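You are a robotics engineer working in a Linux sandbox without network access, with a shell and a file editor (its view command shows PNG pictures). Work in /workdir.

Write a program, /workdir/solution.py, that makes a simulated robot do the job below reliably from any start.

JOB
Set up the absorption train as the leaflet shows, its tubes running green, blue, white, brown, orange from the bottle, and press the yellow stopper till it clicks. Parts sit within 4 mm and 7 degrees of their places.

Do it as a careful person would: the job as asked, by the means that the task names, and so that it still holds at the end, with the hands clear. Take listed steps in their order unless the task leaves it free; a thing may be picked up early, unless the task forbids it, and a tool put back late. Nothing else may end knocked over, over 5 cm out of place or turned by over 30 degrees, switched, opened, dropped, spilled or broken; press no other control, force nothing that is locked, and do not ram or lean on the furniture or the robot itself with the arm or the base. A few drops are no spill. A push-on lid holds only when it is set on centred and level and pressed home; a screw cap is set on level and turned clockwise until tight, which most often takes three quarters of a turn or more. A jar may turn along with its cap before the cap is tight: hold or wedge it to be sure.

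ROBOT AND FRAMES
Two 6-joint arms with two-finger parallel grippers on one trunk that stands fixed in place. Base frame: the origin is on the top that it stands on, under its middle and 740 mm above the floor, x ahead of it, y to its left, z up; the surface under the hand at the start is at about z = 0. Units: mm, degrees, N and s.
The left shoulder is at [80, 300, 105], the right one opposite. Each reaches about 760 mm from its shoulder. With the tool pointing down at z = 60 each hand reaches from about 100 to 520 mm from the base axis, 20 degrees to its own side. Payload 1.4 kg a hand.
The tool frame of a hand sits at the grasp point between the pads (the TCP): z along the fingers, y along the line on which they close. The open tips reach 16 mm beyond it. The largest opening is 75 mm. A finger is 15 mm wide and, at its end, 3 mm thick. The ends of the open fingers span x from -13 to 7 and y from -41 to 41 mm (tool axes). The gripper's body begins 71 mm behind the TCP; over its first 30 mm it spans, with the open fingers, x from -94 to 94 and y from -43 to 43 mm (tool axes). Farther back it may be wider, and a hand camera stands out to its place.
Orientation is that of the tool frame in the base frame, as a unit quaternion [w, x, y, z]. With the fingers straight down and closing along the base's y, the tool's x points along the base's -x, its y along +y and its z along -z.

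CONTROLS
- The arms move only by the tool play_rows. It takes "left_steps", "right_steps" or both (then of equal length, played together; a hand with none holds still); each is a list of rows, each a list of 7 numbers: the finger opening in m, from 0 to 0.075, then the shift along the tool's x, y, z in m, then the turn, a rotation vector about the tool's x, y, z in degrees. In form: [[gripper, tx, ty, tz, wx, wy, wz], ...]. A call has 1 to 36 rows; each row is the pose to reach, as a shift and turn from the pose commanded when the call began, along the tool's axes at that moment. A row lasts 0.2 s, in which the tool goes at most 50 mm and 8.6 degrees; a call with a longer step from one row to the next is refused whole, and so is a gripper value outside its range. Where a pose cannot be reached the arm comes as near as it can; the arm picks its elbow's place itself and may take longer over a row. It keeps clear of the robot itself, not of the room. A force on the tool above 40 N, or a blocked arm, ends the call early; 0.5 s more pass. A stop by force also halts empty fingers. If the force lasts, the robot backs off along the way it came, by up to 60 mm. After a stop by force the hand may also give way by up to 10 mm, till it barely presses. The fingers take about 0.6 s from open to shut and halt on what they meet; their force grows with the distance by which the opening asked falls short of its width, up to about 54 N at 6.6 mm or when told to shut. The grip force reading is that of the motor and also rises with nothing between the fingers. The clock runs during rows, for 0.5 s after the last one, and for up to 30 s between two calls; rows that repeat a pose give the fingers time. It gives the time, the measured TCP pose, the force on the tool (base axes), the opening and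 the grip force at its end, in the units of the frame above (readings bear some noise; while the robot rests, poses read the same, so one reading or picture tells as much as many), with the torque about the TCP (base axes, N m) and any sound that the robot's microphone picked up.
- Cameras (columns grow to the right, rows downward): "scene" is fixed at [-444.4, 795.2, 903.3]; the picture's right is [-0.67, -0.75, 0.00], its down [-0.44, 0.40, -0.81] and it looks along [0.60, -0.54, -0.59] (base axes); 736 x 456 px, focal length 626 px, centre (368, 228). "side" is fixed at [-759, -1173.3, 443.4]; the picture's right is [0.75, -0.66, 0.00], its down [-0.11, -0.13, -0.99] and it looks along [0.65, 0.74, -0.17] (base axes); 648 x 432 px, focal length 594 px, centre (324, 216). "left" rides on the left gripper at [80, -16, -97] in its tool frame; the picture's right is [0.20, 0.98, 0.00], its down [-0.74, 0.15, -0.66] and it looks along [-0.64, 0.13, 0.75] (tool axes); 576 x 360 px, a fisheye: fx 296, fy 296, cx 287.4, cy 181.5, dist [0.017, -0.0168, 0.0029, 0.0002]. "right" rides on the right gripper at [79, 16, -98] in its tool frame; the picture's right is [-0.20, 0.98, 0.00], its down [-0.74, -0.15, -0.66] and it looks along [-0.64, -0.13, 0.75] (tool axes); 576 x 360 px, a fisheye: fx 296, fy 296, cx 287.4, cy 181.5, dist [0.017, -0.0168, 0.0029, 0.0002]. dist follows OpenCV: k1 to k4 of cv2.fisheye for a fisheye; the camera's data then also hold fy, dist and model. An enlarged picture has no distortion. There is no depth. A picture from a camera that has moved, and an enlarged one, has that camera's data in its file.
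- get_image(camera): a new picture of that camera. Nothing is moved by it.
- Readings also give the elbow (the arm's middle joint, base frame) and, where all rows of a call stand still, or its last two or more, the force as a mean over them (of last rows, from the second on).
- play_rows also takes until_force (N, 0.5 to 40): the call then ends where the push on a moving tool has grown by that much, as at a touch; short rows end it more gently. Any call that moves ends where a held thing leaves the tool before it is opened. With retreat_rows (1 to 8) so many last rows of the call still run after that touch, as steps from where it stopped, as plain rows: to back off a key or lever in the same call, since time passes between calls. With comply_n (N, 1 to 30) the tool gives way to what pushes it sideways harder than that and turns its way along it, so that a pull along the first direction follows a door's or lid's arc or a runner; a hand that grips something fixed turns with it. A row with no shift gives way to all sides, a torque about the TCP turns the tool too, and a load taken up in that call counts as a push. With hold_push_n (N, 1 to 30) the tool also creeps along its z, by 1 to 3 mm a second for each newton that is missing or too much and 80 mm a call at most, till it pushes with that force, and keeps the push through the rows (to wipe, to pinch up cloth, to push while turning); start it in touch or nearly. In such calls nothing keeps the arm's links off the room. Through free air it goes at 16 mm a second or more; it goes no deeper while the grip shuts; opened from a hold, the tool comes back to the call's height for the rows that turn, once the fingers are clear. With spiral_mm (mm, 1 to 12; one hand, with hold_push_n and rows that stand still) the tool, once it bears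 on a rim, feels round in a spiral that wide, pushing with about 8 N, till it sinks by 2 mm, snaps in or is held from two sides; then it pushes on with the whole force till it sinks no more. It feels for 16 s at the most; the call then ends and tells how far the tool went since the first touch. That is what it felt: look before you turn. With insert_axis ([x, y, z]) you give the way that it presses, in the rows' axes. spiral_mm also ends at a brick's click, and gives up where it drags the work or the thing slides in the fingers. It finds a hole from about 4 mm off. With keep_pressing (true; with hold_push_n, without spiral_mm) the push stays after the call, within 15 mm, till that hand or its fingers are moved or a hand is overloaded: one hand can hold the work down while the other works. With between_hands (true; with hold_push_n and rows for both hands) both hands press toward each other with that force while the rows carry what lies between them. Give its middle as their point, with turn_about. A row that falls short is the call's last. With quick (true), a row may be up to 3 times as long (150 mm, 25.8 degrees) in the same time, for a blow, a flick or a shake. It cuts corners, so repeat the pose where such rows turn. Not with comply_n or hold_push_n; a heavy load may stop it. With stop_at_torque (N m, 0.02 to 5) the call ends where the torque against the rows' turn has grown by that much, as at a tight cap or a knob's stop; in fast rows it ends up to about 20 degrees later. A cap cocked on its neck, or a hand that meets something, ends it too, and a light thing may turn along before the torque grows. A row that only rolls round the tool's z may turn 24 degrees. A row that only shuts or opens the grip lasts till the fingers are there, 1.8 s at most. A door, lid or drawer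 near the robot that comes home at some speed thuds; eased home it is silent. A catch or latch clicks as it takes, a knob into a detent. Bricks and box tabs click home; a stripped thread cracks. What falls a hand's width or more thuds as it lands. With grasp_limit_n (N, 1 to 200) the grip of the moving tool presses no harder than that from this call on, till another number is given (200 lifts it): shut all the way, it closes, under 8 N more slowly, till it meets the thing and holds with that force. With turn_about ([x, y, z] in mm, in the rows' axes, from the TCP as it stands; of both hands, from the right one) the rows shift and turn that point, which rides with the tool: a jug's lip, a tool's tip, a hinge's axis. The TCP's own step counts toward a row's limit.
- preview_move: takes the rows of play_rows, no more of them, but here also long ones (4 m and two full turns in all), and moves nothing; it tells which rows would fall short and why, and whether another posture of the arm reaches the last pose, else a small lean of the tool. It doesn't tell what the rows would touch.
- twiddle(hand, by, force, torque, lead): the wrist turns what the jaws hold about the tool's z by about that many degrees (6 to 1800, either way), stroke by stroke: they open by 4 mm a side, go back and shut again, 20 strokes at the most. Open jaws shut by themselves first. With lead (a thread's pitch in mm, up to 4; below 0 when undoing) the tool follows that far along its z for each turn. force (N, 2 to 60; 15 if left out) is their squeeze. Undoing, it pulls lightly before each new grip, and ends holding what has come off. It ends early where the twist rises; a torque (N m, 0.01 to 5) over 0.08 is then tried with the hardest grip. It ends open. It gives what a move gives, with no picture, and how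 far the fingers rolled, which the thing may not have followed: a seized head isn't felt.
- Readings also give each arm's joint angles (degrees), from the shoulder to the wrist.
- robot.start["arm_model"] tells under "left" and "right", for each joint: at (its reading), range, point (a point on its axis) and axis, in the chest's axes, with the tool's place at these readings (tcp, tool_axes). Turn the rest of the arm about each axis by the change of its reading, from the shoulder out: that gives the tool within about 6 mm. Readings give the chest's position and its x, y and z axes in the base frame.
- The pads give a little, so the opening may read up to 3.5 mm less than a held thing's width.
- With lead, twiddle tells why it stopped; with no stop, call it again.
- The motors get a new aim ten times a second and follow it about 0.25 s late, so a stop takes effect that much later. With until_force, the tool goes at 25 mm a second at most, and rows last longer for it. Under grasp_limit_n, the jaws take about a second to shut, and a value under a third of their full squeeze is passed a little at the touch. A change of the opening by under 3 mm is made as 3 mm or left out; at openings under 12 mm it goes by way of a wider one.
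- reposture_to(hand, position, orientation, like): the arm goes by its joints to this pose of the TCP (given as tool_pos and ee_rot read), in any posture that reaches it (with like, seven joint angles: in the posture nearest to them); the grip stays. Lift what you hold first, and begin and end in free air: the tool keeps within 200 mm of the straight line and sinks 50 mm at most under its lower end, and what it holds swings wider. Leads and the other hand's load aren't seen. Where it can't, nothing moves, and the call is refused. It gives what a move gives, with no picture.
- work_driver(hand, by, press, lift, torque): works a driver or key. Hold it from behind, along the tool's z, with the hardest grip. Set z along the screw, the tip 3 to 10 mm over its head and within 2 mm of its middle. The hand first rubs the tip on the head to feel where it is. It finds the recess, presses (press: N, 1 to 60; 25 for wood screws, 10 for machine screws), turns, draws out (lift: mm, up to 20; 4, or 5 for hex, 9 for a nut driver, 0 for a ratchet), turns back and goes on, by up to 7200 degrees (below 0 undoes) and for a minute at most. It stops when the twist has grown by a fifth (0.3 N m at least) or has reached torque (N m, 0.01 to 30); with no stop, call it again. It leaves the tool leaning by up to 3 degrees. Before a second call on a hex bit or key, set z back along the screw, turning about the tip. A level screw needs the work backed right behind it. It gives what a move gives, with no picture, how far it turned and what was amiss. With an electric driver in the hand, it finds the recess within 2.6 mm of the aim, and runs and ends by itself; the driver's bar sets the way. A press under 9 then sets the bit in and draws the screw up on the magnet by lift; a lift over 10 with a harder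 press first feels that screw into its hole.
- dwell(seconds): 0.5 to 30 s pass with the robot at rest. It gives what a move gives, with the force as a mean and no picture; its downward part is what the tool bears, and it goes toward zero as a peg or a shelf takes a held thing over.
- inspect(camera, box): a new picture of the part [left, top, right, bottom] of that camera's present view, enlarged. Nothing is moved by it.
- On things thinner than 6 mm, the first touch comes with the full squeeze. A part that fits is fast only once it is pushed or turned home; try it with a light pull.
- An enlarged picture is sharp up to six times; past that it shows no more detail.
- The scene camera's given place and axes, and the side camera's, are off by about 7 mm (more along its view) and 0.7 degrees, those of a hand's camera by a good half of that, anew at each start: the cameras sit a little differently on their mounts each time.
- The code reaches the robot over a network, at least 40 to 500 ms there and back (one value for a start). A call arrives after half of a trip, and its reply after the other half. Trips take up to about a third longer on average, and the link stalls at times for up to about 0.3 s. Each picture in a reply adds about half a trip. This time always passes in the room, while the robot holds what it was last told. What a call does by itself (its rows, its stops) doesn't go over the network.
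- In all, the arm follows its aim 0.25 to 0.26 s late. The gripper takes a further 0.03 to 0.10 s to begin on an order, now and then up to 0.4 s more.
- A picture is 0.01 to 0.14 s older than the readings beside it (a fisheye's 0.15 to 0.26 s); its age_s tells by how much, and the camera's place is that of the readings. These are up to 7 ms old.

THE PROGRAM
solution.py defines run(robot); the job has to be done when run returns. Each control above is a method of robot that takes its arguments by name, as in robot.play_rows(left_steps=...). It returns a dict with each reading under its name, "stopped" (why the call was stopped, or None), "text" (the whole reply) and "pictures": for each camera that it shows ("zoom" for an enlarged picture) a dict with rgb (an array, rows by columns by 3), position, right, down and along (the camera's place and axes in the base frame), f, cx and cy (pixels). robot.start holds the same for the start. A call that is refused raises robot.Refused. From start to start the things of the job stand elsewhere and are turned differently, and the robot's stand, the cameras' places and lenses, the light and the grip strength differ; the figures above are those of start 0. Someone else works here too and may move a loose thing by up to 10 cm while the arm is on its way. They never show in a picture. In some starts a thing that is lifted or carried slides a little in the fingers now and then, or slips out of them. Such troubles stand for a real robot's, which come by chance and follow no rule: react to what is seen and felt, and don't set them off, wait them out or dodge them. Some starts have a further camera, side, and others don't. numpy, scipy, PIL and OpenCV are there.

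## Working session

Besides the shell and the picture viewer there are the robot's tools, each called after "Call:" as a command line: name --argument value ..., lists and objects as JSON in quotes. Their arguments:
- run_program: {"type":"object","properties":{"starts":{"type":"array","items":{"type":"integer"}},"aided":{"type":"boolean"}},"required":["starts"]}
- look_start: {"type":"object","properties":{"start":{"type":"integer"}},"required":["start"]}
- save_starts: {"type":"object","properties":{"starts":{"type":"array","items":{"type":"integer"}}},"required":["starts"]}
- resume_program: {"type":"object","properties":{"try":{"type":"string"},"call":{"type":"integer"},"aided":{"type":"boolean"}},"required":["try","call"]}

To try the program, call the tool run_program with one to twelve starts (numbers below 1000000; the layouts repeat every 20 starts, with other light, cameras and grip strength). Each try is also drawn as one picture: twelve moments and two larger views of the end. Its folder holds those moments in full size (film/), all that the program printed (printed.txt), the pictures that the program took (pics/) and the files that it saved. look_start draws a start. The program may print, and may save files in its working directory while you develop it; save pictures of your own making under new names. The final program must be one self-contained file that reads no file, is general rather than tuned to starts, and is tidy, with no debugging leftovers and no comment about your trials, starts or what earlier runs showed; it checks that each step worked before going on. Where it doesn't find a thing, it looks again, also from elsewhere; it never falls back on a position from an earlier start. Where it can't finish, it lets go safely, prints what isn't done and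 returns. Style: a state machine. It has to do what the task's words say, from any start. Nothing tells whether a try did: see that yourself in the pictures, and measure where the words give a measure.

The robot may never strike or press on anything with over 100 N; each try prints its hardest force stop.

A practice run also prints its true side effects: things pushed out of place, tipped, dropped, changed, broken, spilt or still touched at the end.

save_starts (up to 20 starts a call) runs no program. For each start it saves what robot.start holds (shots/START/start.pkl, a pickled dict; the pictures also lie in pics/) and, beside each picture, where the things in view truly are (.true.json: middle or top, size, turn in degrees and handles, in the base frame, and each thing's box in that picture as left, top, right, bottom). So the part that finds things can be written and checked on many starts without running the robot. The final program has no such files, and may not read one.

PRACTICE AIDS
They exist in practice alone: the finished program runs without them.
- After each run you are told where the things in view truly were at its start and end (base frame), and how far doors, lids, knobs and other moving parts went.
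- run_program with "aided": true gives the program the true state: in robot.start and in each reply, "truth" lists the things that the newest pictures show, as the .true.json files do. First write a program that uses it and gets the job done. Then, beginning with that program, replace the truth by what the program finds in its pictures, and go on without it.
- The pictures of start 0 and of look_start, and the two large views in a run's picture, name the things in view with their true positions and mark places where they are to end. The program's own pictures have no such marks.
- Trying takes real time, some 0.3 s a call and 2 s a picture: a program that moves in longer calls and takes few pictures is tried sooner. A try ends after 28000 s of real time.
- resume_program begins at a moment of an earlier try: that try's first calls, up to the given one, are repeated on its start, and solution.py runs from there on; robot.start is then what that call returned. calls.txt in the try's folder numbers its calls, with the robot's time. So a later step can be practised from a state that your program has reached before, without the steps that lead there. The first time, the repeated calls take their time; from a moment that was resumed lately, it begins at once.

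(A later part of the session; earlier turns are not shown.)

```bash
cd /workdir; cat src/c_vision.py src/d_arm.py
```

```text
# ------------------------------------------------------------------- vision

class Shot:
    """A picture with its camera, and the fitting of edge models to it."""

    def __init__(self, picture):
        self.rgb, self.focal = picture["rgb"], picture["f"]
        self.middle = np.array([picture["cx"], picture["cy"]]) - 0.5
        self.bend = picture["dist"] if picture.get("model") == "fisheye" else None
        self.place = pose(np.c_[picture["right"], picture["down"], picture["along"]], picture["position"])
        self.size = np.array(self.rgb.shape[1::-1])
        image = np.float32(self.rgb)
        self.image = image / (cv2.GaussianBlur(image.mean(2), (0, 0), 10)[..., None] + 30)
        self.sharp = cv2.GaussianBlur(self.image, (0, 0), 0.9)
        grain = np.median(norm(self.sharp[:, 1:] - self.sharp[:, :-1], axis=2))
        self.faint = max(0.008, 1.3 * grain)
        self.slopes = {}

    def pixels(self, points):
        if self.bend is None:
            return points[..., :2] / np.maximum(points[..., 2:], 1) * self.focal + self.middle
        aside = np.hypot(points[..., :1], points[..., 1:2]) + 1e-6
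        off_axis = np.minimum(np.arctan2(aside, points[..., 2:]), 1.5)
        square = off_axis * off_axis
        k1, k2, k3, k4 = map(float, self.bend)
        bent = off_axis * (1 + square * (k1 + square * (k2 + square * (k3 + square * k4))))
        return points[..., :2] * (bent * self.focal / aside) + self.middle

    def inside(self, pixels, margin=3):
        x, y = pixels[..., 0], pixels[..., 1]
        return (x > margin) & (y > margin) & (x < self.size[0] - 1 - margin) & (y < self.size[1] - 1 - margin)

    def project(self, view, edges):
        """Pixels of the edge points and their inward normals, for one view or many."""
        points = apply(view, edges[:, :3])
        pixels = self.pixels(points)
        along = unit(self.pixels(points + 0.3 * rotate(view, edges[:, 3:6])) - pixels)
        return pixels, along[..., ::-1] * (1, -1)

    @staticmethod
    def response(change, cues):
        """How much a change of colour looks like the expected edge."""
        signed = np.einsum("...c,...c->...", change, cues)
        return np.where(cues.any(-1), signed, np.sqrt(np.einsum("...c,...c->...", change, change)))

    def score(self, views, edges, blur):
        """For each view, how well the edges lie on the picture's at this blur (0 to 1)."""
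        if blur not in self.slopes:
            soft = cv2.GaussianBlur(self.image, (0, 0), blur)
            self.slopes[blur] = np.stack(np.gradient(soft, axis=(1, 0)), axis=2) * np.float32(blur ** 0.8)
        cues, scores = np.float32(edges[:, 6:]), []
        for part in np.array_split(views, len(views) * len(edges) // 100000 + 1):
            pixels, normals = self.project(part, edges)
            seen = self.inside(pixels)
            x, y = np.moveaxis(np.int32(pixels * seen[..., None] + 0.5), -1, 0)
            slope, normals = self.slopes[blur][y, x], np.float32(normals)
            across = slope[..., 0, :] * normals[..., :1] + slope[..., 1, :] * normals[..., 1:]
            along = slope[..., 0, :] * normals[..., 1:] - slope[..., 1, :] * normals[..., :1]
            clear = np.maximum(self.response(across, cues) - 1.5 * np.abs(self.response(along, cues)), 0)
            scores.append((seen * clear / (clear + 2.5 * self.faint)).mean(1))
        return np.concatenate(scores)

    def edges_near(self, pixels, normals, cues, reach):
        """Offsets along each normal to the few strongest edges, and how clear these are (0 to 1)."""
        offsets = np.arange(-reach - 1, reach + 1.01, 0.5)
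        grid = np.float32(pixels[:, None] + offsets[:, None] * normals[:, None])
        aside = np.float32(normals[:, None, ::-1] * (1, -1))
        profile = np.mean([cv2.remap(self.sharp, grid + np.float32(k) * aside, None, cv2.INTER_LINEAR,
                                     borderMode=cv2.BORDER_REPLICATE) for k in (-2, -1, 0, 1, 2)], axis=0)
        slope = self.response(profile[:, 2:] - profile[:, :-2], cues[:, None])
        before, here, after = slope[:, :-2], slope[:, 1:-1], slope[:, 2:]
        peaks = np.where((here >= before) & (here > after), np.maximum(here, 0), 0)
        fine = np.clip(0.25 * (before - after) / np.minimum(before - 2 * here + after, -1e-9), -0.25, 0.25)
        best = np.arange(len(pixels))[:, None], np.argsort(-peaks)[:, :2 + int(reach / 6)]
        clearness = np.clip(peaks[best] / self.faint - 0.7, 0, 1) * self.inside(pixels)[:, None]
        return (offsets[2:-2] + fine)[best], clearness

    def sensitivity(self, views, step, edges):
        """How far each edge point moves along its normal with each part of the step."""
        pixels, normals = self.project(views(step), edges)
        moved = self.pixels(apply(views(step + 0.01 * np.eye(len(step))), edges[:, :3]))
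        return pixels, normals, ((moved - pixels) * normals).sum(-1).T / 0.01

    def search(self, views, doubt, edges):
        """The likeliest few steps within the covariance doubt; views turns steps into the model's views."""
        edges = edges[::len(edges) // 110 + 1]
        _, _, slopes = self.sensitivity(views, np.zeros(len(doubt)), edges)
        grip = slopes.T @ slopes / len(edges)
        spreads = np.sqrt(np.abs(np.linalg.eigvals(grip @ doubt)))
        blurs = [blur for blur in (6.0, 3.0) if spreads.max() > 2.2 * blur] + [1.5]
        count = int(np.clip(60 * np.prod(1 + spreads / blurs[0]), 500, 50000))
        steps = 1.2 * RANDOM.normal(size=(count, len(doubt))) @ np.linalg.cholesky(doubt).T
        weight = inv(doubt)

        def merit(tried, blur):
            return self.score(views(tried), edges, blur) - 0.002 * ((tried @ weight) * tried).sum(1)

        keep = 60 if count > 10000 else 14
        steps = steps[np.argsort(-merit(steps, blurs[0]))[:keep]]
        for blur in blurs:
            for stride in (0.8, 0.5, 0.3):
                spread = np.linalg.cholesky(inv(weight + grip / blur ** 2)) * stride
                tried = steps[:, None] + RANDOM.normal(size=(len(steps), 30, len(doubt))) @ spread.T
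                tried[:, 0] = steps
                merits = merit(np.vstack(tried), blur).reshape(len(steps), -1)
                steps = tried[np.arange(len(steps)), merits.argmax(1)]
            steps = steps[np.argsort(-merits.max(1))[:max(8, len(steps) // 2)]]
        distinct = []
        for step in steps:
            if all((step - other) @ grip @ (step - other) > 4 for other in distinct):
                distinct.append(step)
        return distinct[:3]

    def agree(self, views, weight, step, edges, reach, starts):
        """The best of several robust fits, begun round the step, to the edges within reach (px)."""
        pixels, normals, slopes = self.sensitivity(views, step, edges)
        offsets, clearness = self.edges_near(pixels, normals, edges[:, 6:], reach)
        spread = np.linalg.cholesky(inv(weight + slopes.T @ slopes / len(edges) / (0.17 * reach) ** 2))
        changes = RANDOM.normal(size=(starts, len(step))) @ spread.T * (np.arange(starts) > 0)[:, None]
        for width in np.geomspace(0.3 * reach, 0.7, 8):
            misses = offsets - (changes @ slopes.T)[..., None]
            trusts = clearness / (1 + (misses / width) ** 2) ** 2
            trusts *= 2 * (trusts == trusts.max(-1, keepdims=True))
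            information = slopes.T * trusts.sum(-1)[:, None] @ slopes + weight
            pulls = (trusts * offsets).sum(-1) @ slopes - weight @ step
            changes = np.linalg.solve(information, pulls[..., None])[..., 0]
        steps, found = step + changes, (clearness * np.exp(-misses ** 2)).max(-1)
        best = np.argmax(found.sum(1) - 0.5 * ((steps @ weight) * steps).sum(1))
        return steps[best], inv(information[best]), found[best].mean(), found[best].sum()

    def polish(self, views, doubt, step, edges_at):
        """Fit closely.  Gives the step, its covariance, and the share and number of edge points found."""
        for reach, starts in ((self.focal ** 0.7 / 9, 40), (4, 8), (2.5, 1)):
            edges = edges_at(views(step))
            if len(edges) < 12:
                return step, doubt, 0.0, 0
            step, *quality = self.agree(views, inv(doubt), step, edges, reach, starts)
        return step, *quality

    def colour(self, points):
        """The median colour at those of the points (camera axes) that are in the picture."""
        pixels = self.pixels(points)
        x, y = np.int32(pixels[self.inside(pixels)] + 0.5).T
        return np.median(self.rgb[y, x], axis=0) if len(x) > 5 else None


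# --------------------------------------------------------------------- arms

JOINTS = [0, 1, 3, 4, 5, 6]
STIFFNESS = np.array([80, 80, 80, 10, 10, 10])      # N m per radian that a joint is held back
WIDE_OPEN = 75.0


class Chain:
    """Kinematics of one arm, for many postures at once."""

    def __init__(self, start, side):
        model = start["arm_model"][side]
        chest = pose(np.transpose(start["chest axes"]), start["chest position"])
        self.zero = np.array(model["at"])[JOINTS]
        self.limits = np.array(model["range"])[JOINTS] + np.outer([0, 0, 1, 0, 0, 0], (10, 0))
        self.points = apply(chest, np.array(model["point"])[JOINTS])
        self.axes = unit(rotate(chest, np.array(model["axis"])[JOINTS]))
        self.tool = chest @ pose(np.transpose(model["tool_axes"]), model["tcp"])
        self.foot = self.points[0] * (1, 1, 0)

    def forward(self, angles):
        """Tool poses, and the points and axes of the joints."""
        link, points, axes = np.tile(np.eye(4), (len(angles), 1, 1)), [], []
        for point, axis, turned in zip(self.points, self.axes, (angles - self.zero).T):
            points.append(link[:, :3, :3] @ point + link[:, :3, 3])
            axes.append(link[:, :3, :3] @ axis)
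            joint = exp(np.outer(turned, np.r_[0, 0, 0, axis]))
            joint[:, :3, 3] = point - joint[:, :3, :3] @ point
            link = link @ joint
        return link @ self.tool, np.stack(points, 1), np.stack(axes, 1)

    def solve(self, goals):
        """Joint angles for the poses, and how many degrees they keep from the limits (below 0: out of reach)."""
        wrist = goals[:, :3, 3] - 165 * goals[:, :3, 2]
        outward = heading((goals[:, :3, 3] + 3 * wrist - 4 * self.foot).T)
        roll = (outward - heading(goals[:, :3, 1].T) + 270) % 360 - 180
        sense = self.axes[0, 2]
        angles = np.tile([0.0, 20, 70, 55, 90, 0], (len(goals), 1))
        angles[:, 0], angles[:, 5] = sense * outward, sense * np.clip(roll, -110, 110)
        for _ in range(22):
            tools, points, axes = self.forward(angles)
            turned = Rotation.from_matrix(goals[:, :3, :3] @ tools[:, :3, :3].swapaxes(1, 2)).as_rotvec()
            error = np.c_[goals[:, :3, 3] - tools[:, :3, 3], 200 * turned]
            if np.abs(error).max() < 0.05:
                break
            slopes = np.concatenate([np.cross(axes, tools[:, None, :3, 3] - points), 200 * axes], axis=2)
            step = np.linalg.solve(slopes @ slopes.swapaxes(1, 2) + 30 * np.eye(6), slopes @ error[..., None])[..., 0]
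            angles += np.degrees(step / np.maximum(1, np.abs(step).max(1, keepdims=True) / 0.35))
        return angles, np.where(norm(error, axis=1) < 1, self.room(angles), -30)

    def room(self, angles):
        return np.minimum(angles - self.limits[:, 0], self.limits[:, 1] - angles).min(1)

    def bearing(self, angles, force):
        """The joint angles to command for a tool that is held up at these angles to bear down with the force."""
        tools, points, axes = self.forward(angles)
        torques = np.cross(axes, tools[:, None, :3, 3] - points)[..., 2] * -force / 1000
        return angles + np.degrees(torques / STIFFNESS)

    def loads(self, angles):
        """Rough torques (N m) of the arm's own weight about its joints."""
        tools, points, axes = self.forward(angles)
        ends = np.concatenate([points[:, 1:], (tools[:, :3, 3] - 50 * tools[:, :3, 2])[:, None]], axis=1)
        middles, torques = (points + ends) / 2, np.zeros(angles.shape)
        for link, mass in enumerate((0, 1.3, 1.0, 0.4, 0.35, 0.6)):
            levers = middles[:, link, None] - points[:, :link + 1]
            torques[:, :link + 1] += (np.cross(levers, (0, 0, -0.0098 * mass)) * axes[:, :link + 1]).sum(-1)
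        return torques


class Arm:
    """An arm's readings, and the errors that lie between them and the truth."""

    BASE, OFFSET, SAG, MOUNT, REST = slice(0, 6), slice(6, 12), slice(12, 18), slice(18, 24), slice(24, 30)
    DOUBT = np.r_[6, 6, 6, 0.3, 0.3, 0.3, 1.5, 1.5, 1.5, 2.5, 2.5, 2.5, 0, 0.2, 0.2, 0.8, 0.8, 0,
                  4, 4, 4, 0.25, 0.25, 0.25, 0.8, 0.8, 0.8, 0.3, 0.3, 0.3]
    parent = None

    def __init__(self, start, side):
        self.name, self.chain = side, Chain(start, side)
        self.errors = np.zeros(len(self.DOUBT))
        self.take(start)
        self.fisheye = Shot(start["pictures"][side])
        self.lens, self.command = inv(self.read) @ self.fisheye.place, self.read
        self.opening, self.seen_at, self.lead = WIDE_OPEN, self.angles, np.zeros(6)

    def take(self, reply):
        w, x, y, z = reply[self.name + "_ee_rot"]
        self.read = pose(Rotation.from_quat([x, y, z, w]).as_matrix(), reply[self.name + "_tool_pos"])
        self.angles = np.array(reply[self.name + "_joint angles"])[JOINTS]
        self.width = reply[self.name + "_width"]
        self.force = np.array(reply[self.name + "_ft_force"])

    def learn_lead(self):
        """Note by how much the command has to lead the tool in free air."""
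        self.lead = self.lead + 0.65 * (difference(self.read, self.command) - self.lead)

    def truth(self, reads, angles):
        """Where the tool truly is at these readings."""
        bent = angles + self.errors[self.OFFSET] + self.errors[self.SAG] * self.chain.loads(angles)
        correction = self.chain.forward(bent)[0] @ inv(self.chain.forward(angles)[0])
        return exp(self.errors[self.BASE]) @ correction @ reads @ exp(self.errors[self.REST])

    def readings_for(self, goals):
        """The readings that put the tool truly at the goals, and the room left in the joints."""
        reads = inv(self.place() @ inv(self.read)) @ goals
        for _ in range(2):
            angles, room = self.chain.solve(reads)
            reads = reads @ inv(self.truth(reads, angles)) @ goals
        return reads, room

    def place(self):
        return self.truth(self.read[None], self.angles[None])[0]

    def eye(self):
        """The camera in the tool's frame."""
        return displaced(self.lens, self.errors[self.MOUNT])

    def nudge(self, step):
        self.errors = self.errors + step

    def hull(self, opening):
        """Points on the hand's surface, in the tool's frame."""
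        finger = FINGER_SKIN + (0, opening / 2, 0)
        return np.vstack([finger, finger * (1, -1, 1), BODY_SKIN, apply(self.eye(), CAMERA_SKIN)])
```

```bash
cd /workdir; cat src/e_world.py
```

```text
# -------------------------------------------------------------- world model

PICTURE_DOUBT = np.array([0.12, 0.12, 0.35, 0.2, 0.2, 0.1])     # of one fit, in camera axes
FOUND = 0.42                                                    # share of a model's edges that must show


class Thing:
    """Something with a shape, posed in the frame of its parent: a holder, a hand or the table (None)."""

    def __init__(self, name, shape, parent, local):
        self.name, self.shape, self.parent, self.local = name, shape, parent, local

    def place(self):
        return self.local if self.parent is None else self.parent.place() @ self.local

    def nudge(self, step):
        self.local = self.local @ exp(step)

    def lineage(self):
        return [self] + (self.parent.lineage() if isinstance(self.parent, Thing) else [self.parent] * bool(self.parent))


class World:
    """The arms and the things, with one covariance over all their errors."""

    def __init__(self, arms):
        self.arms, self.things, self.slots = arms, [], {}
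        self.doubt = np.zeros((0, 0))
        self.unknown_below = 135.0
        for arm in arms:
            arm.fingers = Thing("fingers", None, arm, np.eye(4))
            self.reset(arm, arm.DOUBT)
            self.reset(arm.fingers, np.zeros(6))

    def reset(self, owner, sigmas):
        """Forget what is known of the owner's errors, down to these standard deviations."""
        if owner not in self.slots:
            self.slots[owner] = np.arange(len(sigmas)) + len(self.doubt)
            self.doubt = np.pad(self.doubt, (0, len(sigmas)))
        slots = self.slots[owner]
        self.doubt[slots], self.doubt[:, slots] = 0, 0
        self.loosen(owner, sigmas)

    def loosen(self, owner, sigmas, pivot=0.0):
        """Allow for a further change; a thing turns about the height pivot on its axis."""
        spread = np.diag(np.array(sigmas, float))
        spread[0, 4], spread[1, 3] = -np.radians(sigmas[4]) * pivot, np.radians(sigmas[3]) * pivot
        self.doubt[np.ix_(self.slots[owner], self.slots[owner])] += spread @ spread.T

    def put(self, thing, parent, local, sigmas, pivot=0.0):
        thing.parent, thing.local = parent, local
        if thing not in self.things:
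            self.things.append(thing)
        self.reset(thing, np.zeros(6))
        self.loosen(thing, sigmas, pivot)
        return thing

    def arm_moved(self, arm):
        """The unexplained rest of an arm's error fades as its posture changes."""
        kept = np.exp(-max(norm(arm.angles - arm.seen_at), 0.5) / 30)
        slots = self.slots[arm][arm.REST]
        arm.errors[arm.REST] *= kept
        self.doubt[slots] *= kept
        self.doubt[:, slots] *= kept
        self.doubt[slots, slots] += (1 - kept ** 2) * arm.DOUBT[arm.REST] ** 2
        arm.seen_at = arm.angles

    @staticmethod
    def view(arm, thing):
        """The thing in the frame of the arm's camera."""
        if thing.parent is arm:
            return inv(arm.eye()) @ thing.local
        return inv(arm.place() @ arm.eye()) @ thing.place()

    def screens(self, arm, thing):
        """Every piece that may hide the thing from the arm's camera, each with its pose there."""
        solids = [(self.view(arm, other), other.shape.pieces) for other in self.things if other is not thing]
        solids.append((inv(arm.eye()), Fingers(arm.width + 1).pieces + HAND_BODY[:1]))
        return [(view, [piece for piece in pieces if piece.hides]) for view, pieces in solids]

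    @staticmethod
    def unhidden(points, screens):
        """Which of the points (camera axes) have no piece before them."""
        shown, rays = np.ones(len(points), bool), unit(points)
        for view, pieces in screens:
            back = inv(view)
            local = apply(back, points)
            for piece in pieces:
                centre = view[:3, :3] @ piece.centre + view[:3, 3]
                near = shown & (centre @ centre - (rays @ centre) ** 2 < piece.radius ** 2)
                if near.any():
                    shown[near] = ~piece.blocks(back[:3, 3], local[near])
        return shown

    def edges(self, shot, thing, view, screens, anywhere=False):
        """The edge points of the thing, and of what it holds if asked anywhere, that show in this view."""
        members = [other for other in self.things if other.parent is thing] if anywhere else []
        parts = [(np.eye(4), thing.shape)] + [(other.local, other.shape) for other in members]
        rows = []
        for local, shape in parts:
            found = shape.edges(inv(view @ local)[:3, 3], 5 / shot.focal)
            rows.append(np.c_[apply(local, found[:, :3]), rotate(local, found[:, 3:6]), found[:, 6:]])
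        rows = np.vstack(rows)
        if screens is not None:
            rows = rows[shot.inside(shot.pixels(apply(view, rows[:, :3])))]
        own = [(view @ local, [piece for piece in shape.pieces if piece.hides]) for local, shape in parts]
        return rows[self.unhidden(apply(view, rows[:, :3]), own + (screens or []))]

    def locate(self, arm, shot, thing, anywhere=False, least=FOUND):
        """Fit the thing to the picture and take that in.  Gives the share of its edges that showed, or 0."""
        view = self.view(arm, thing)
        owners = list(dict.fromkeys([arm] + thing.lineage()))
        slots, slopes = np.concatenate([self.slots[owner] for owner in owners]), []
        for owner in owners:
            for step in 0.01 * np.eye(len(self.slots[owner])):
                owner.nudge(step)
                slopes.append(log(inv(view) @ self.view(arm, thing)) / 0.01)
                owner.nudge(-step)
        slopes = np.transpose(slopes)
        screens = self.screens(arm, thing) if thing in self.things else []
        if anywhere:
            screens = screens[-1:]
        edges = self.edges(shot, thing, view, None if anywhere else screens, anywhere)
        if len(edges) < 12:
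            return 0.0
        centre = shift(*apply(view, edges[:, :3]).mean(0))
        scale = np.r_[np.full(3, centre[2, 3] / 140), 1, 1, 1]
        bias = log(inv(view) @ centre @ exp(np.diag(PICTURE_DOUBT * scale)) @ inv(centre) @ view)
        doubt = slopes @ self.doubt[np.ix_(slots, slots)] @ slopes.T + bias.T @ bias

        pinched = thing.parent is arm and thing.shape in SOFT
        squash = inv(thing.local) @ np.diag([0, -0.02, 0, 0]) @ thing.local * pinched
        wider = block_diag(doubt, 1)

        def views(steps):
            return view @ exp(steps[..., :6]) @ (np.eye(4) + (1.5 + steps[..., 6, None, None]) * squash)

        def edges_at(tried):
            return self.edges(shot, thing, tried, screens, anywhere)

        fits = [shot.polish(views, wider, step, edges_at) for step in shot.search(views, wider, edges)]
        step, left, share, count = max(fits, key=lambda fit: fit[2] * fit[3] - 0.5 * fit[0] @ inv(wider) @ fit[0])
        global SQ; SQ = (1.5 + step[6]) * 2 * pinched
        step, left = step[:6], left[:6, :6]
        if share < least or count < 14 or step @ inv(doubt) @ step > 60:
            return 0.0
        gain = self.doubt[:, slots] @ slopes.T @ inv(doubt)
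        self.doubt = self.doubt - gain @ (doubt - left) @ gain.T
        expected = view @ exp(slopes @ gain[slots] @ step)
        for _ in range(2):
            for owner, own in self.slots.items():
                owner.nudge(gain[own] @ step)
            step = log(inv(self.view(arm, thing)) @ expected)
        return share
```

```bash
cd /workdir; cat src/f_planning.py src/g_motion.py
```

```text
# ----------------------------------------------------------------- planning

HOVER = 30.0            # height over a grasp from which the hand comes down, and to which it withdraws
HARDEST_PRESS = 32
ENTRY = 15.0            # height over a seat's mouth to which a part is carried


class Trouble(Exception):
    """A step didn't work out."""


class Space:
    """The free space over the bench."""

    AMPLE = 22.0

    def __init__(self, world, ignored=None):
        standing = [thing for thing in world.things if thing is not ignored and thing.parent not in world.arms]
        self.tree = cKDTree(np.vstack([TRUNK_SKIN] + [apply(thing.place(), thing.shape.skin) for thing in standing]))
        self.floor = world.unknown_below

    def clearance(self, tools, points):
        """For each tool pose, how far the points that ride with the tool keep from everything."""
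        placed = apply(tools, points)
        distance = self.tree.query(placed, distance_upper_bound=self.AMPLE)[0]
        return np.minimum(np.minimum(distance, placed[..., 2] - self.floor).min(-1), self.AMPLE)


def scattered(arm, start, goal, count):
    """Poses above and around the straight way, some of them leaning outward, which lets the arm reach higher."""
    places = start @ exp(RANDOM.uniform(-0.4, 1.4, (count, 1)).clip(0, 1) * log(inv(start) @ goal))
    scatter = RANDOM.choice((0, 0.4, 1, 1), (count, 1))
    shifts = np.c_[RANDOM.uniform((-130, -80), (130, 80), (count, 2)) * scatter, 150 * RANDOM.random(count) ** 1.5]
    leans = unit(np.cross(places[:, :3, 3] - arm.chain.foot, UP)) * RANDOM.uniform(-10, 25, (count, 1)).clip(0)
    steps = np.c_[shifts, leans] * np.linspace(0.45, 1.15, count)[:, None]
    return [displaced(place, step) for place, step in zip(places, steps)]


def find_way(arm, goal, space, points, margin):
    """The corners of a clear way that the arm can go, or None.  Two trees of ways grow till they meet."""
    ends = np.array([arm.place(), goal])
    tight = np.minimum(space.clearance(ends, points), 8)

    def free(poses):
        distances = norm(poses[:, None, :3, 3] - ends[:, :3, 3], axis=2)
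        need = np.minimum((tight + 0.2 * distances).min(1), margin) - 2.5
        good = arm.readings_for(poses)[1] > 0.3
        good[good] = space.clearance(poses[good], points) > need[good]
        return good

    def linked(a, b):
        path = between(a, b, 11, 5)
        return free(path[::4]).all() and free(path).all()

    def nearest(tree, place):
        return min(tree, key=lambda branch: norm(branch[-1][:3, 3] - place[:3, 3]))

    if linked(*ends):
        return [goal]
    trees = [[ends[0]]], [[goal]]
    aims = np.array(scattered(arm, *ends, 700))
    for aim in aims[free(aims)]:
        branches = [nearest(tree, aim) for tree in trees]
        links = [linked(branch[-1], aim) for branch in branches]
        if all(links):
            way, corners = [ends[0]], branches[0][1:] + [aim] + branches[1][::-1]
            while corners:
                farthest = next((k for k in range(len(corners) - 1, 0, -1) if linked(way[-1], corners[k])), 0)
                way, corners = way + [corners[farthest]], corners[farthest + 1:]
            return way[1:]
        for tree, branch, link in zip(trees, branches, links):
            tree += [branch + [aim]] * int(link)
    return None


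def viewpoints(arm, points, space, earlier):
    """Tool poses that show the points beyond the fingertips, unlike the earlier eyes did.  The best come first."""
    spot, hull = points.mean(0), arm.hull(WIDE_OPEN)
    low, high = (arm.chain.limits + (8, -8)).T

    def costs(tools):
        eyes = tools @ arm.eye()
        pixels = arm.fisheye.pixels(apply(inv(eyes), points))
        shown = arm.fisheye.inside(pixels, 8) & (pixels[..., 1] < 0.56 * arm.fisheye.size[1])
        sides = eyes[:, :3, 3] - spot
        total = 25 * (1 - shown.mean(1)) + 0.015 * norm(pixels.mean(1) - arm.fisheye.middle * (1, 0.6), axis=1)
        total += 0.025 * np.abs(norm(sides, axis=1) - 220) + 0.15 * np.abs(angle(sides, UP) - 45)
        total += 0.025 * norm(log(inv(arm.place()) @ tools)[:, 3:], axis=1)
        total += np.maximum(0, angle(tools[:, :3, 2], -UP) - 55) + np.maximum(0, space.floor + 50 - tools[:, 2, 3])
        total += np.maximum(0, 170 - norm(tools[:, :2, 3] - arm.chain.foot[:2], axis=1))
        return total + sum(0.25 * np.maximum(0, 40 - angle(sides, eye - spot)) for eye in earlier)

    angles = RANDOM.uniform(low, high, (8000, 6))
    angles = angles[np.argsort(costs(arm.chain.forward(angles)[0]))[:60]]
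    for stride in (15, 10, 7, 5):
        tried = (angles[:, None] + stride * RANDOM.normal(size=(60, 30, 6)) * (np.arange(30) > 0)[:, None])
        tried = tried.clip(low, high)
        angles = tried[np.arange(60), costs(arm.chain.forward(np.vstack(tried))[0]).reshape(60, 30).argmin(1)]
    tools = arm.chain.forward(angles)[0]
    tools = tools[np.argsort(costs(tools))]
    return tools[(arm.readings_for(tools)[1] > 2) & (space.clearance(tools, hull) > 15)]


class Grip:
    """A way to hold a part: the point held, its width, the spot on the pads, and the hand's directions."""

    def __init__(self, point, width, pad, azimuths, tilts, cost=0.0):
        self.point, self.width, self.opening = np.array(point, float), width, min(width + 16, WIDE_OPEN)
        options = list(itertools.product(azimuths, tilts))
        self.tools = np.array([shift(*point) @ pointing(*option) @ shift(*-np.array(pad)) for option in options])
        self.costs = np.array([cost + 0.1 * tilt for _, tilt in options])


AROUND = np.arange(0, 360, 7.5)
SOCKET_GRIPS = [Grip((0, side * NECK, HEIGHT - 7), 21, (0, 0, 4), AROUND[:24] + half, range(25, 56, 5), 3 * far)
                for side in (-1, 1) for half in (0, 180) for far in [(side > 0) == (half == 0)]]
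GRIPS = {
    TUBE: SOCKET_GRIPS,
    BOTTLE: SOCKET_GRIPS + [Grip((0, 0, 88), 40, (0, 0, 0), (90, 270), range(15, 51, 5), -9)],
    BRIDGE: [Grip((0, 0, 44), 13, (-3, 0, 2), (0, 180), np.arange(35, 61, 2.5))],
    GUARD: [Grip((0, 0, 62), 18, (0, 0, 4), AROUND, range(30, 71, 5))],
    FUNNEL: [Grip((0, 0, 70), 34, (0, 0, 2), AROUND, range(30, 66, 5))],
    STOPPER: [Grip((0, 0, 27), 16, (1, 0, 11), AROUND, np.arange(30, 66, 2.5))],
}


def raised(place, heights):
    return np.array([shift(z=height) @ place for height in heights])


def hidden_share(arm, world, tool, points):
    """The share of the points (base frame) that the arm's camera can't see from this tool pose."""
    back = inv(tool @ arm.eye())
    screens = [(back @ thing.place(), [piece for piece in thing.shape.pieces if piece.hides]) for thing in world.things]
    points = apply(back, points)
    return 1 - (world.unhidden(points, screens) & arm.fisheye.inside(arm.fisheye.pixels(points))).mean()


class Grasp:
    """An arm, a grip, the tool's pose in the part's frame, and the part's turn on its seat."""

    def __init__(self, arm, grip, tool, flip, cost):
        self.arm, self.grip, self.tool, self.flip, self.cost = arm, grip, tool, flip, cost


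def give(arm, reads):
    """How far the command must run ahead of the tool for the hardest press; endless if the joints don't allow it."""
    angles = arm.chain.bearing(arm.chain.solve(reads)[0], HARDEST_PRESS)
    distance = norm((arm.chain.forward(angles)[0] - reads)[:, :3, 3], axis=1)
    return np.where(arm.chain.room(angles) > 0, distance, np.inf)


def choose_grasp(world, part, lift, seat, usual, pressing=False):
    """The best grasp that is in reach and clear at both ends and keeps the seat in view, or None."""
    space, options = Space(world, part), []
    for arm, grip, half_turns in itertools.product(world.arms, GRIPS[part.shape], (0, 1)[:1 + (part.shape is BRIDGE)]):
        flip = turn(z=180 * half_turns)
        stations = raised(part.place(), (0, HOVER, lift))
        if not pressing:
            stations = np.vstack([stations, raised(seat.place() @ flip, (0, HOVER, seat.depth + ENTRY))])
        tools = stations @ grip.tools[:, None]
        outward = (tools[:, :, :2, 2] * unit(tools[:, :, :2, 3] - arm.chain.foot[:2])).sum(-1)
        near = np.flatnonzero(outward.min(1) > -0.3)
        if len(near):
            reads, rooms = arm.readings_for(tools[near].reshape(-1, 4, 4))
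            rooms = rooms.reshape(len(near), -1).min(1)
            costs = grip.costs[near] + 0.6 * np.maximum(0, 9 - rooms) + 4 * half_turns + 2 * (arm is not usual)
            if pressing:
                costs += 0.1 * give(arm, reads[::len(stations)])
            options += [(Grasp(arm, grip, grip.tools[i], flip, cost), tools[i])
                        for i, room, cost in zip(near, rooms, costs) if room > 1.5 and cost < np.inf]
    best = None
    for grasp, tools in sorted(options, key=lambda option: option[0].cost):
        if best and grasp.cost > best.cost:
            break
        clearance = space.clearance(tools, grasp.arm.hull(grasp.grip.opening)).min()
        if clearance > 3.5:
            grasp.cost += 0.8 * max(0, 11 - clearance)
            grasp.cost += 0 if pressing else 10 * hidden_share(grasp.arm, world, tools[-1], seat.rims())
            best = grasp if best is None or grasp.cost < best.cost else best
    return best


# --------------------------------------------------------- moving and looking

class Hands:
    """Moves the arms to true poses and takes pictures into the world model."""

    def __init__(self, robot):
        self.robot = robot
        self.left, self.right = Arm(robot.start, "left"), Arm(robot.start, "right")
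        self.world = World([self.left, self.right])
        self.heard = ""

    def play(self, arm, commands, **options):
        """Command the poses row by row.  Gives whether the arm got through them."""
        for first in range(0, len(commands), 36):
            part = np.array(commands[first:first + 36])
            steps = log(inv(arm.command) @ part) / (1000, 1000, 1000, 1, 1, 1)
            rows = np.c_[np.full(len(part), arm.opening / 1000), steps].tolist()
            reply = self.robot.play_rows(**{arm.name + "_steps": rows}, **options)
            arm.take(reply)
            self.world.arm_moved(arm)
            self.heard = reply.get("heard", "")
            if reply["stopped"] or any("out of reach" in key for key in reply):
                arm.command = arm.read
                return False
            arm.command = part[-1]
        return True

    def set_opening(self, arm, opening, **options):
        arm.opening = opening
        self.play(arm, [arm.command] * 3, **options)

    def travel(self, arm, goal):
        """Go to the goal by a clear way."""
        points = [arm.hull(max(arm.width, arm.opening))]
        points += [apply(thing.local, thing.shape.skin) for thing in self.world.things if thing.parent is arm]
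        ways = (find_way(arm, goal, Space(self.world), np.vstack(points)[::2], margin) for margin in (22, 16, 11))
        way = next(filter(None, ways), None)
        if way is None:
            raise Trouble(f"no clear way for the {arm.name} arm")
        commands = [arm.command]
        for corner in arm.readings_for(np.array(way))[0]:
            corner = displaced(corner, arm.lead)
            commands += list(between(commands[-1], corner, 32, 7)) + [corner]
        if self.play(arm, commands[1:]):
            arm.learn_lead()
        elif norm(difference(arm.place(), goal)[:3]) > 10:
            raise Trouble(f"the {arm.name} arm was stopped on its way")

    def guide(self, arm, goals, stride=8, **options):
        """Command the tool straight from goal to goal.  What it meets holds it back, as on a spring."""
        commands = [arm.command]
        for read in arm.readings_for(np.array(goals))[0]:
            commands += list(between(commands[-1], displaced(read, arm.lead), stride, 3))
        return self.play(arm, commands[1:], **options)

    def glide(self, arm, goal):
        """Go straight to the goal through free air."""
        if self.guide(arm, between(arm.place(), goal, 40, 20), 14):
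            arm.learn_lead()

    def settle(self, arm, goal, tip=np.eye(4), within=1.0):
        """Work the joints' friction out, till the point tip on the tool is where the goal puts it."""
        for _ in range(5):
            miss = difference(arm.place() @ tip, goal @ tip)
            if norm(miss[:3]) < within and norm(miss[3:]) < within:
                return
            self.glide(arm, goal)

    def press(self, arm):
        """Bear straight down, harder and harder, till something snaps home.  Gives whether it did."""
        start, trim = arm.read, np.zeros(6)
        angles = arm.chain.solve(start[None])[0]
        for force in range(6, HARDEST_PRESS + 1, 2):
            command = arm.chain.forward(arm.chain.bearing(angles, force) + trim)[0][0]
            through = self.play(arm, list(between(arm.command, command, 10, 3)) + [command])
            snapped = "snap" in self.heard or "click" in self.heard
            if snapped or not through:
                break
            upright = displaced(start, np.r_[0, 0, arm.read[2, 3] - start[2, 3], 0, 0, 0])
            solved = arm.chain.solve(np.array([upright, arm.read]))[0]
            trim += 0.6 * (solved[0] - solved[1])
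        self.play(arm, between(arm.command, shift(z=-5) @ start, 10, 3))
        return snapped

    def picture(self, arm, focus=None):
        """A picture of the hand's camera, enlarged round the points focus (base frame) if they allow it."""
        if focus is not None:
            pixels = arm.fisheye.pixels(apply(inv(arm.place() @ arm.eye()), focus)).clip(0, arm.fisheye.size)
            side = int(np.clip(np.ptp(pixels, axis=0).max() + 40, 150, arm.fisheye.size[1] - 2))
            corner = ((pixels.min(0) + pixels.max(0) - side) / 2).clip(1, arm.fisheye.size - side - 1).astype(int)
            box = [*corner.tolist(), *(corner + side).tolist()]
            return Shot(self.robot.inspect(camera=arm.name, box=box)["pictures"]["zoom"])
        return Shot(self.robot.get_image(camera=arm.name)["pictures"][arm.name])

    def look(self, arm, things, focus=None):
        """Take a picture and fit the things to it.  Gives the picture and those things that showed."""
        shot = self.picture(arm, focus)
        return shot, [thing for thing in things if self.world.locate(arm, shot, thing)]

    def sight_fingers(self, arm, shot):
        """Find the camera's place on the hand from the fingertips."""
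        arm.fingers.shape = Fingers(arm.width)
        return self.world.locate(arm, shot, arm.fingers, least=0.6)
```

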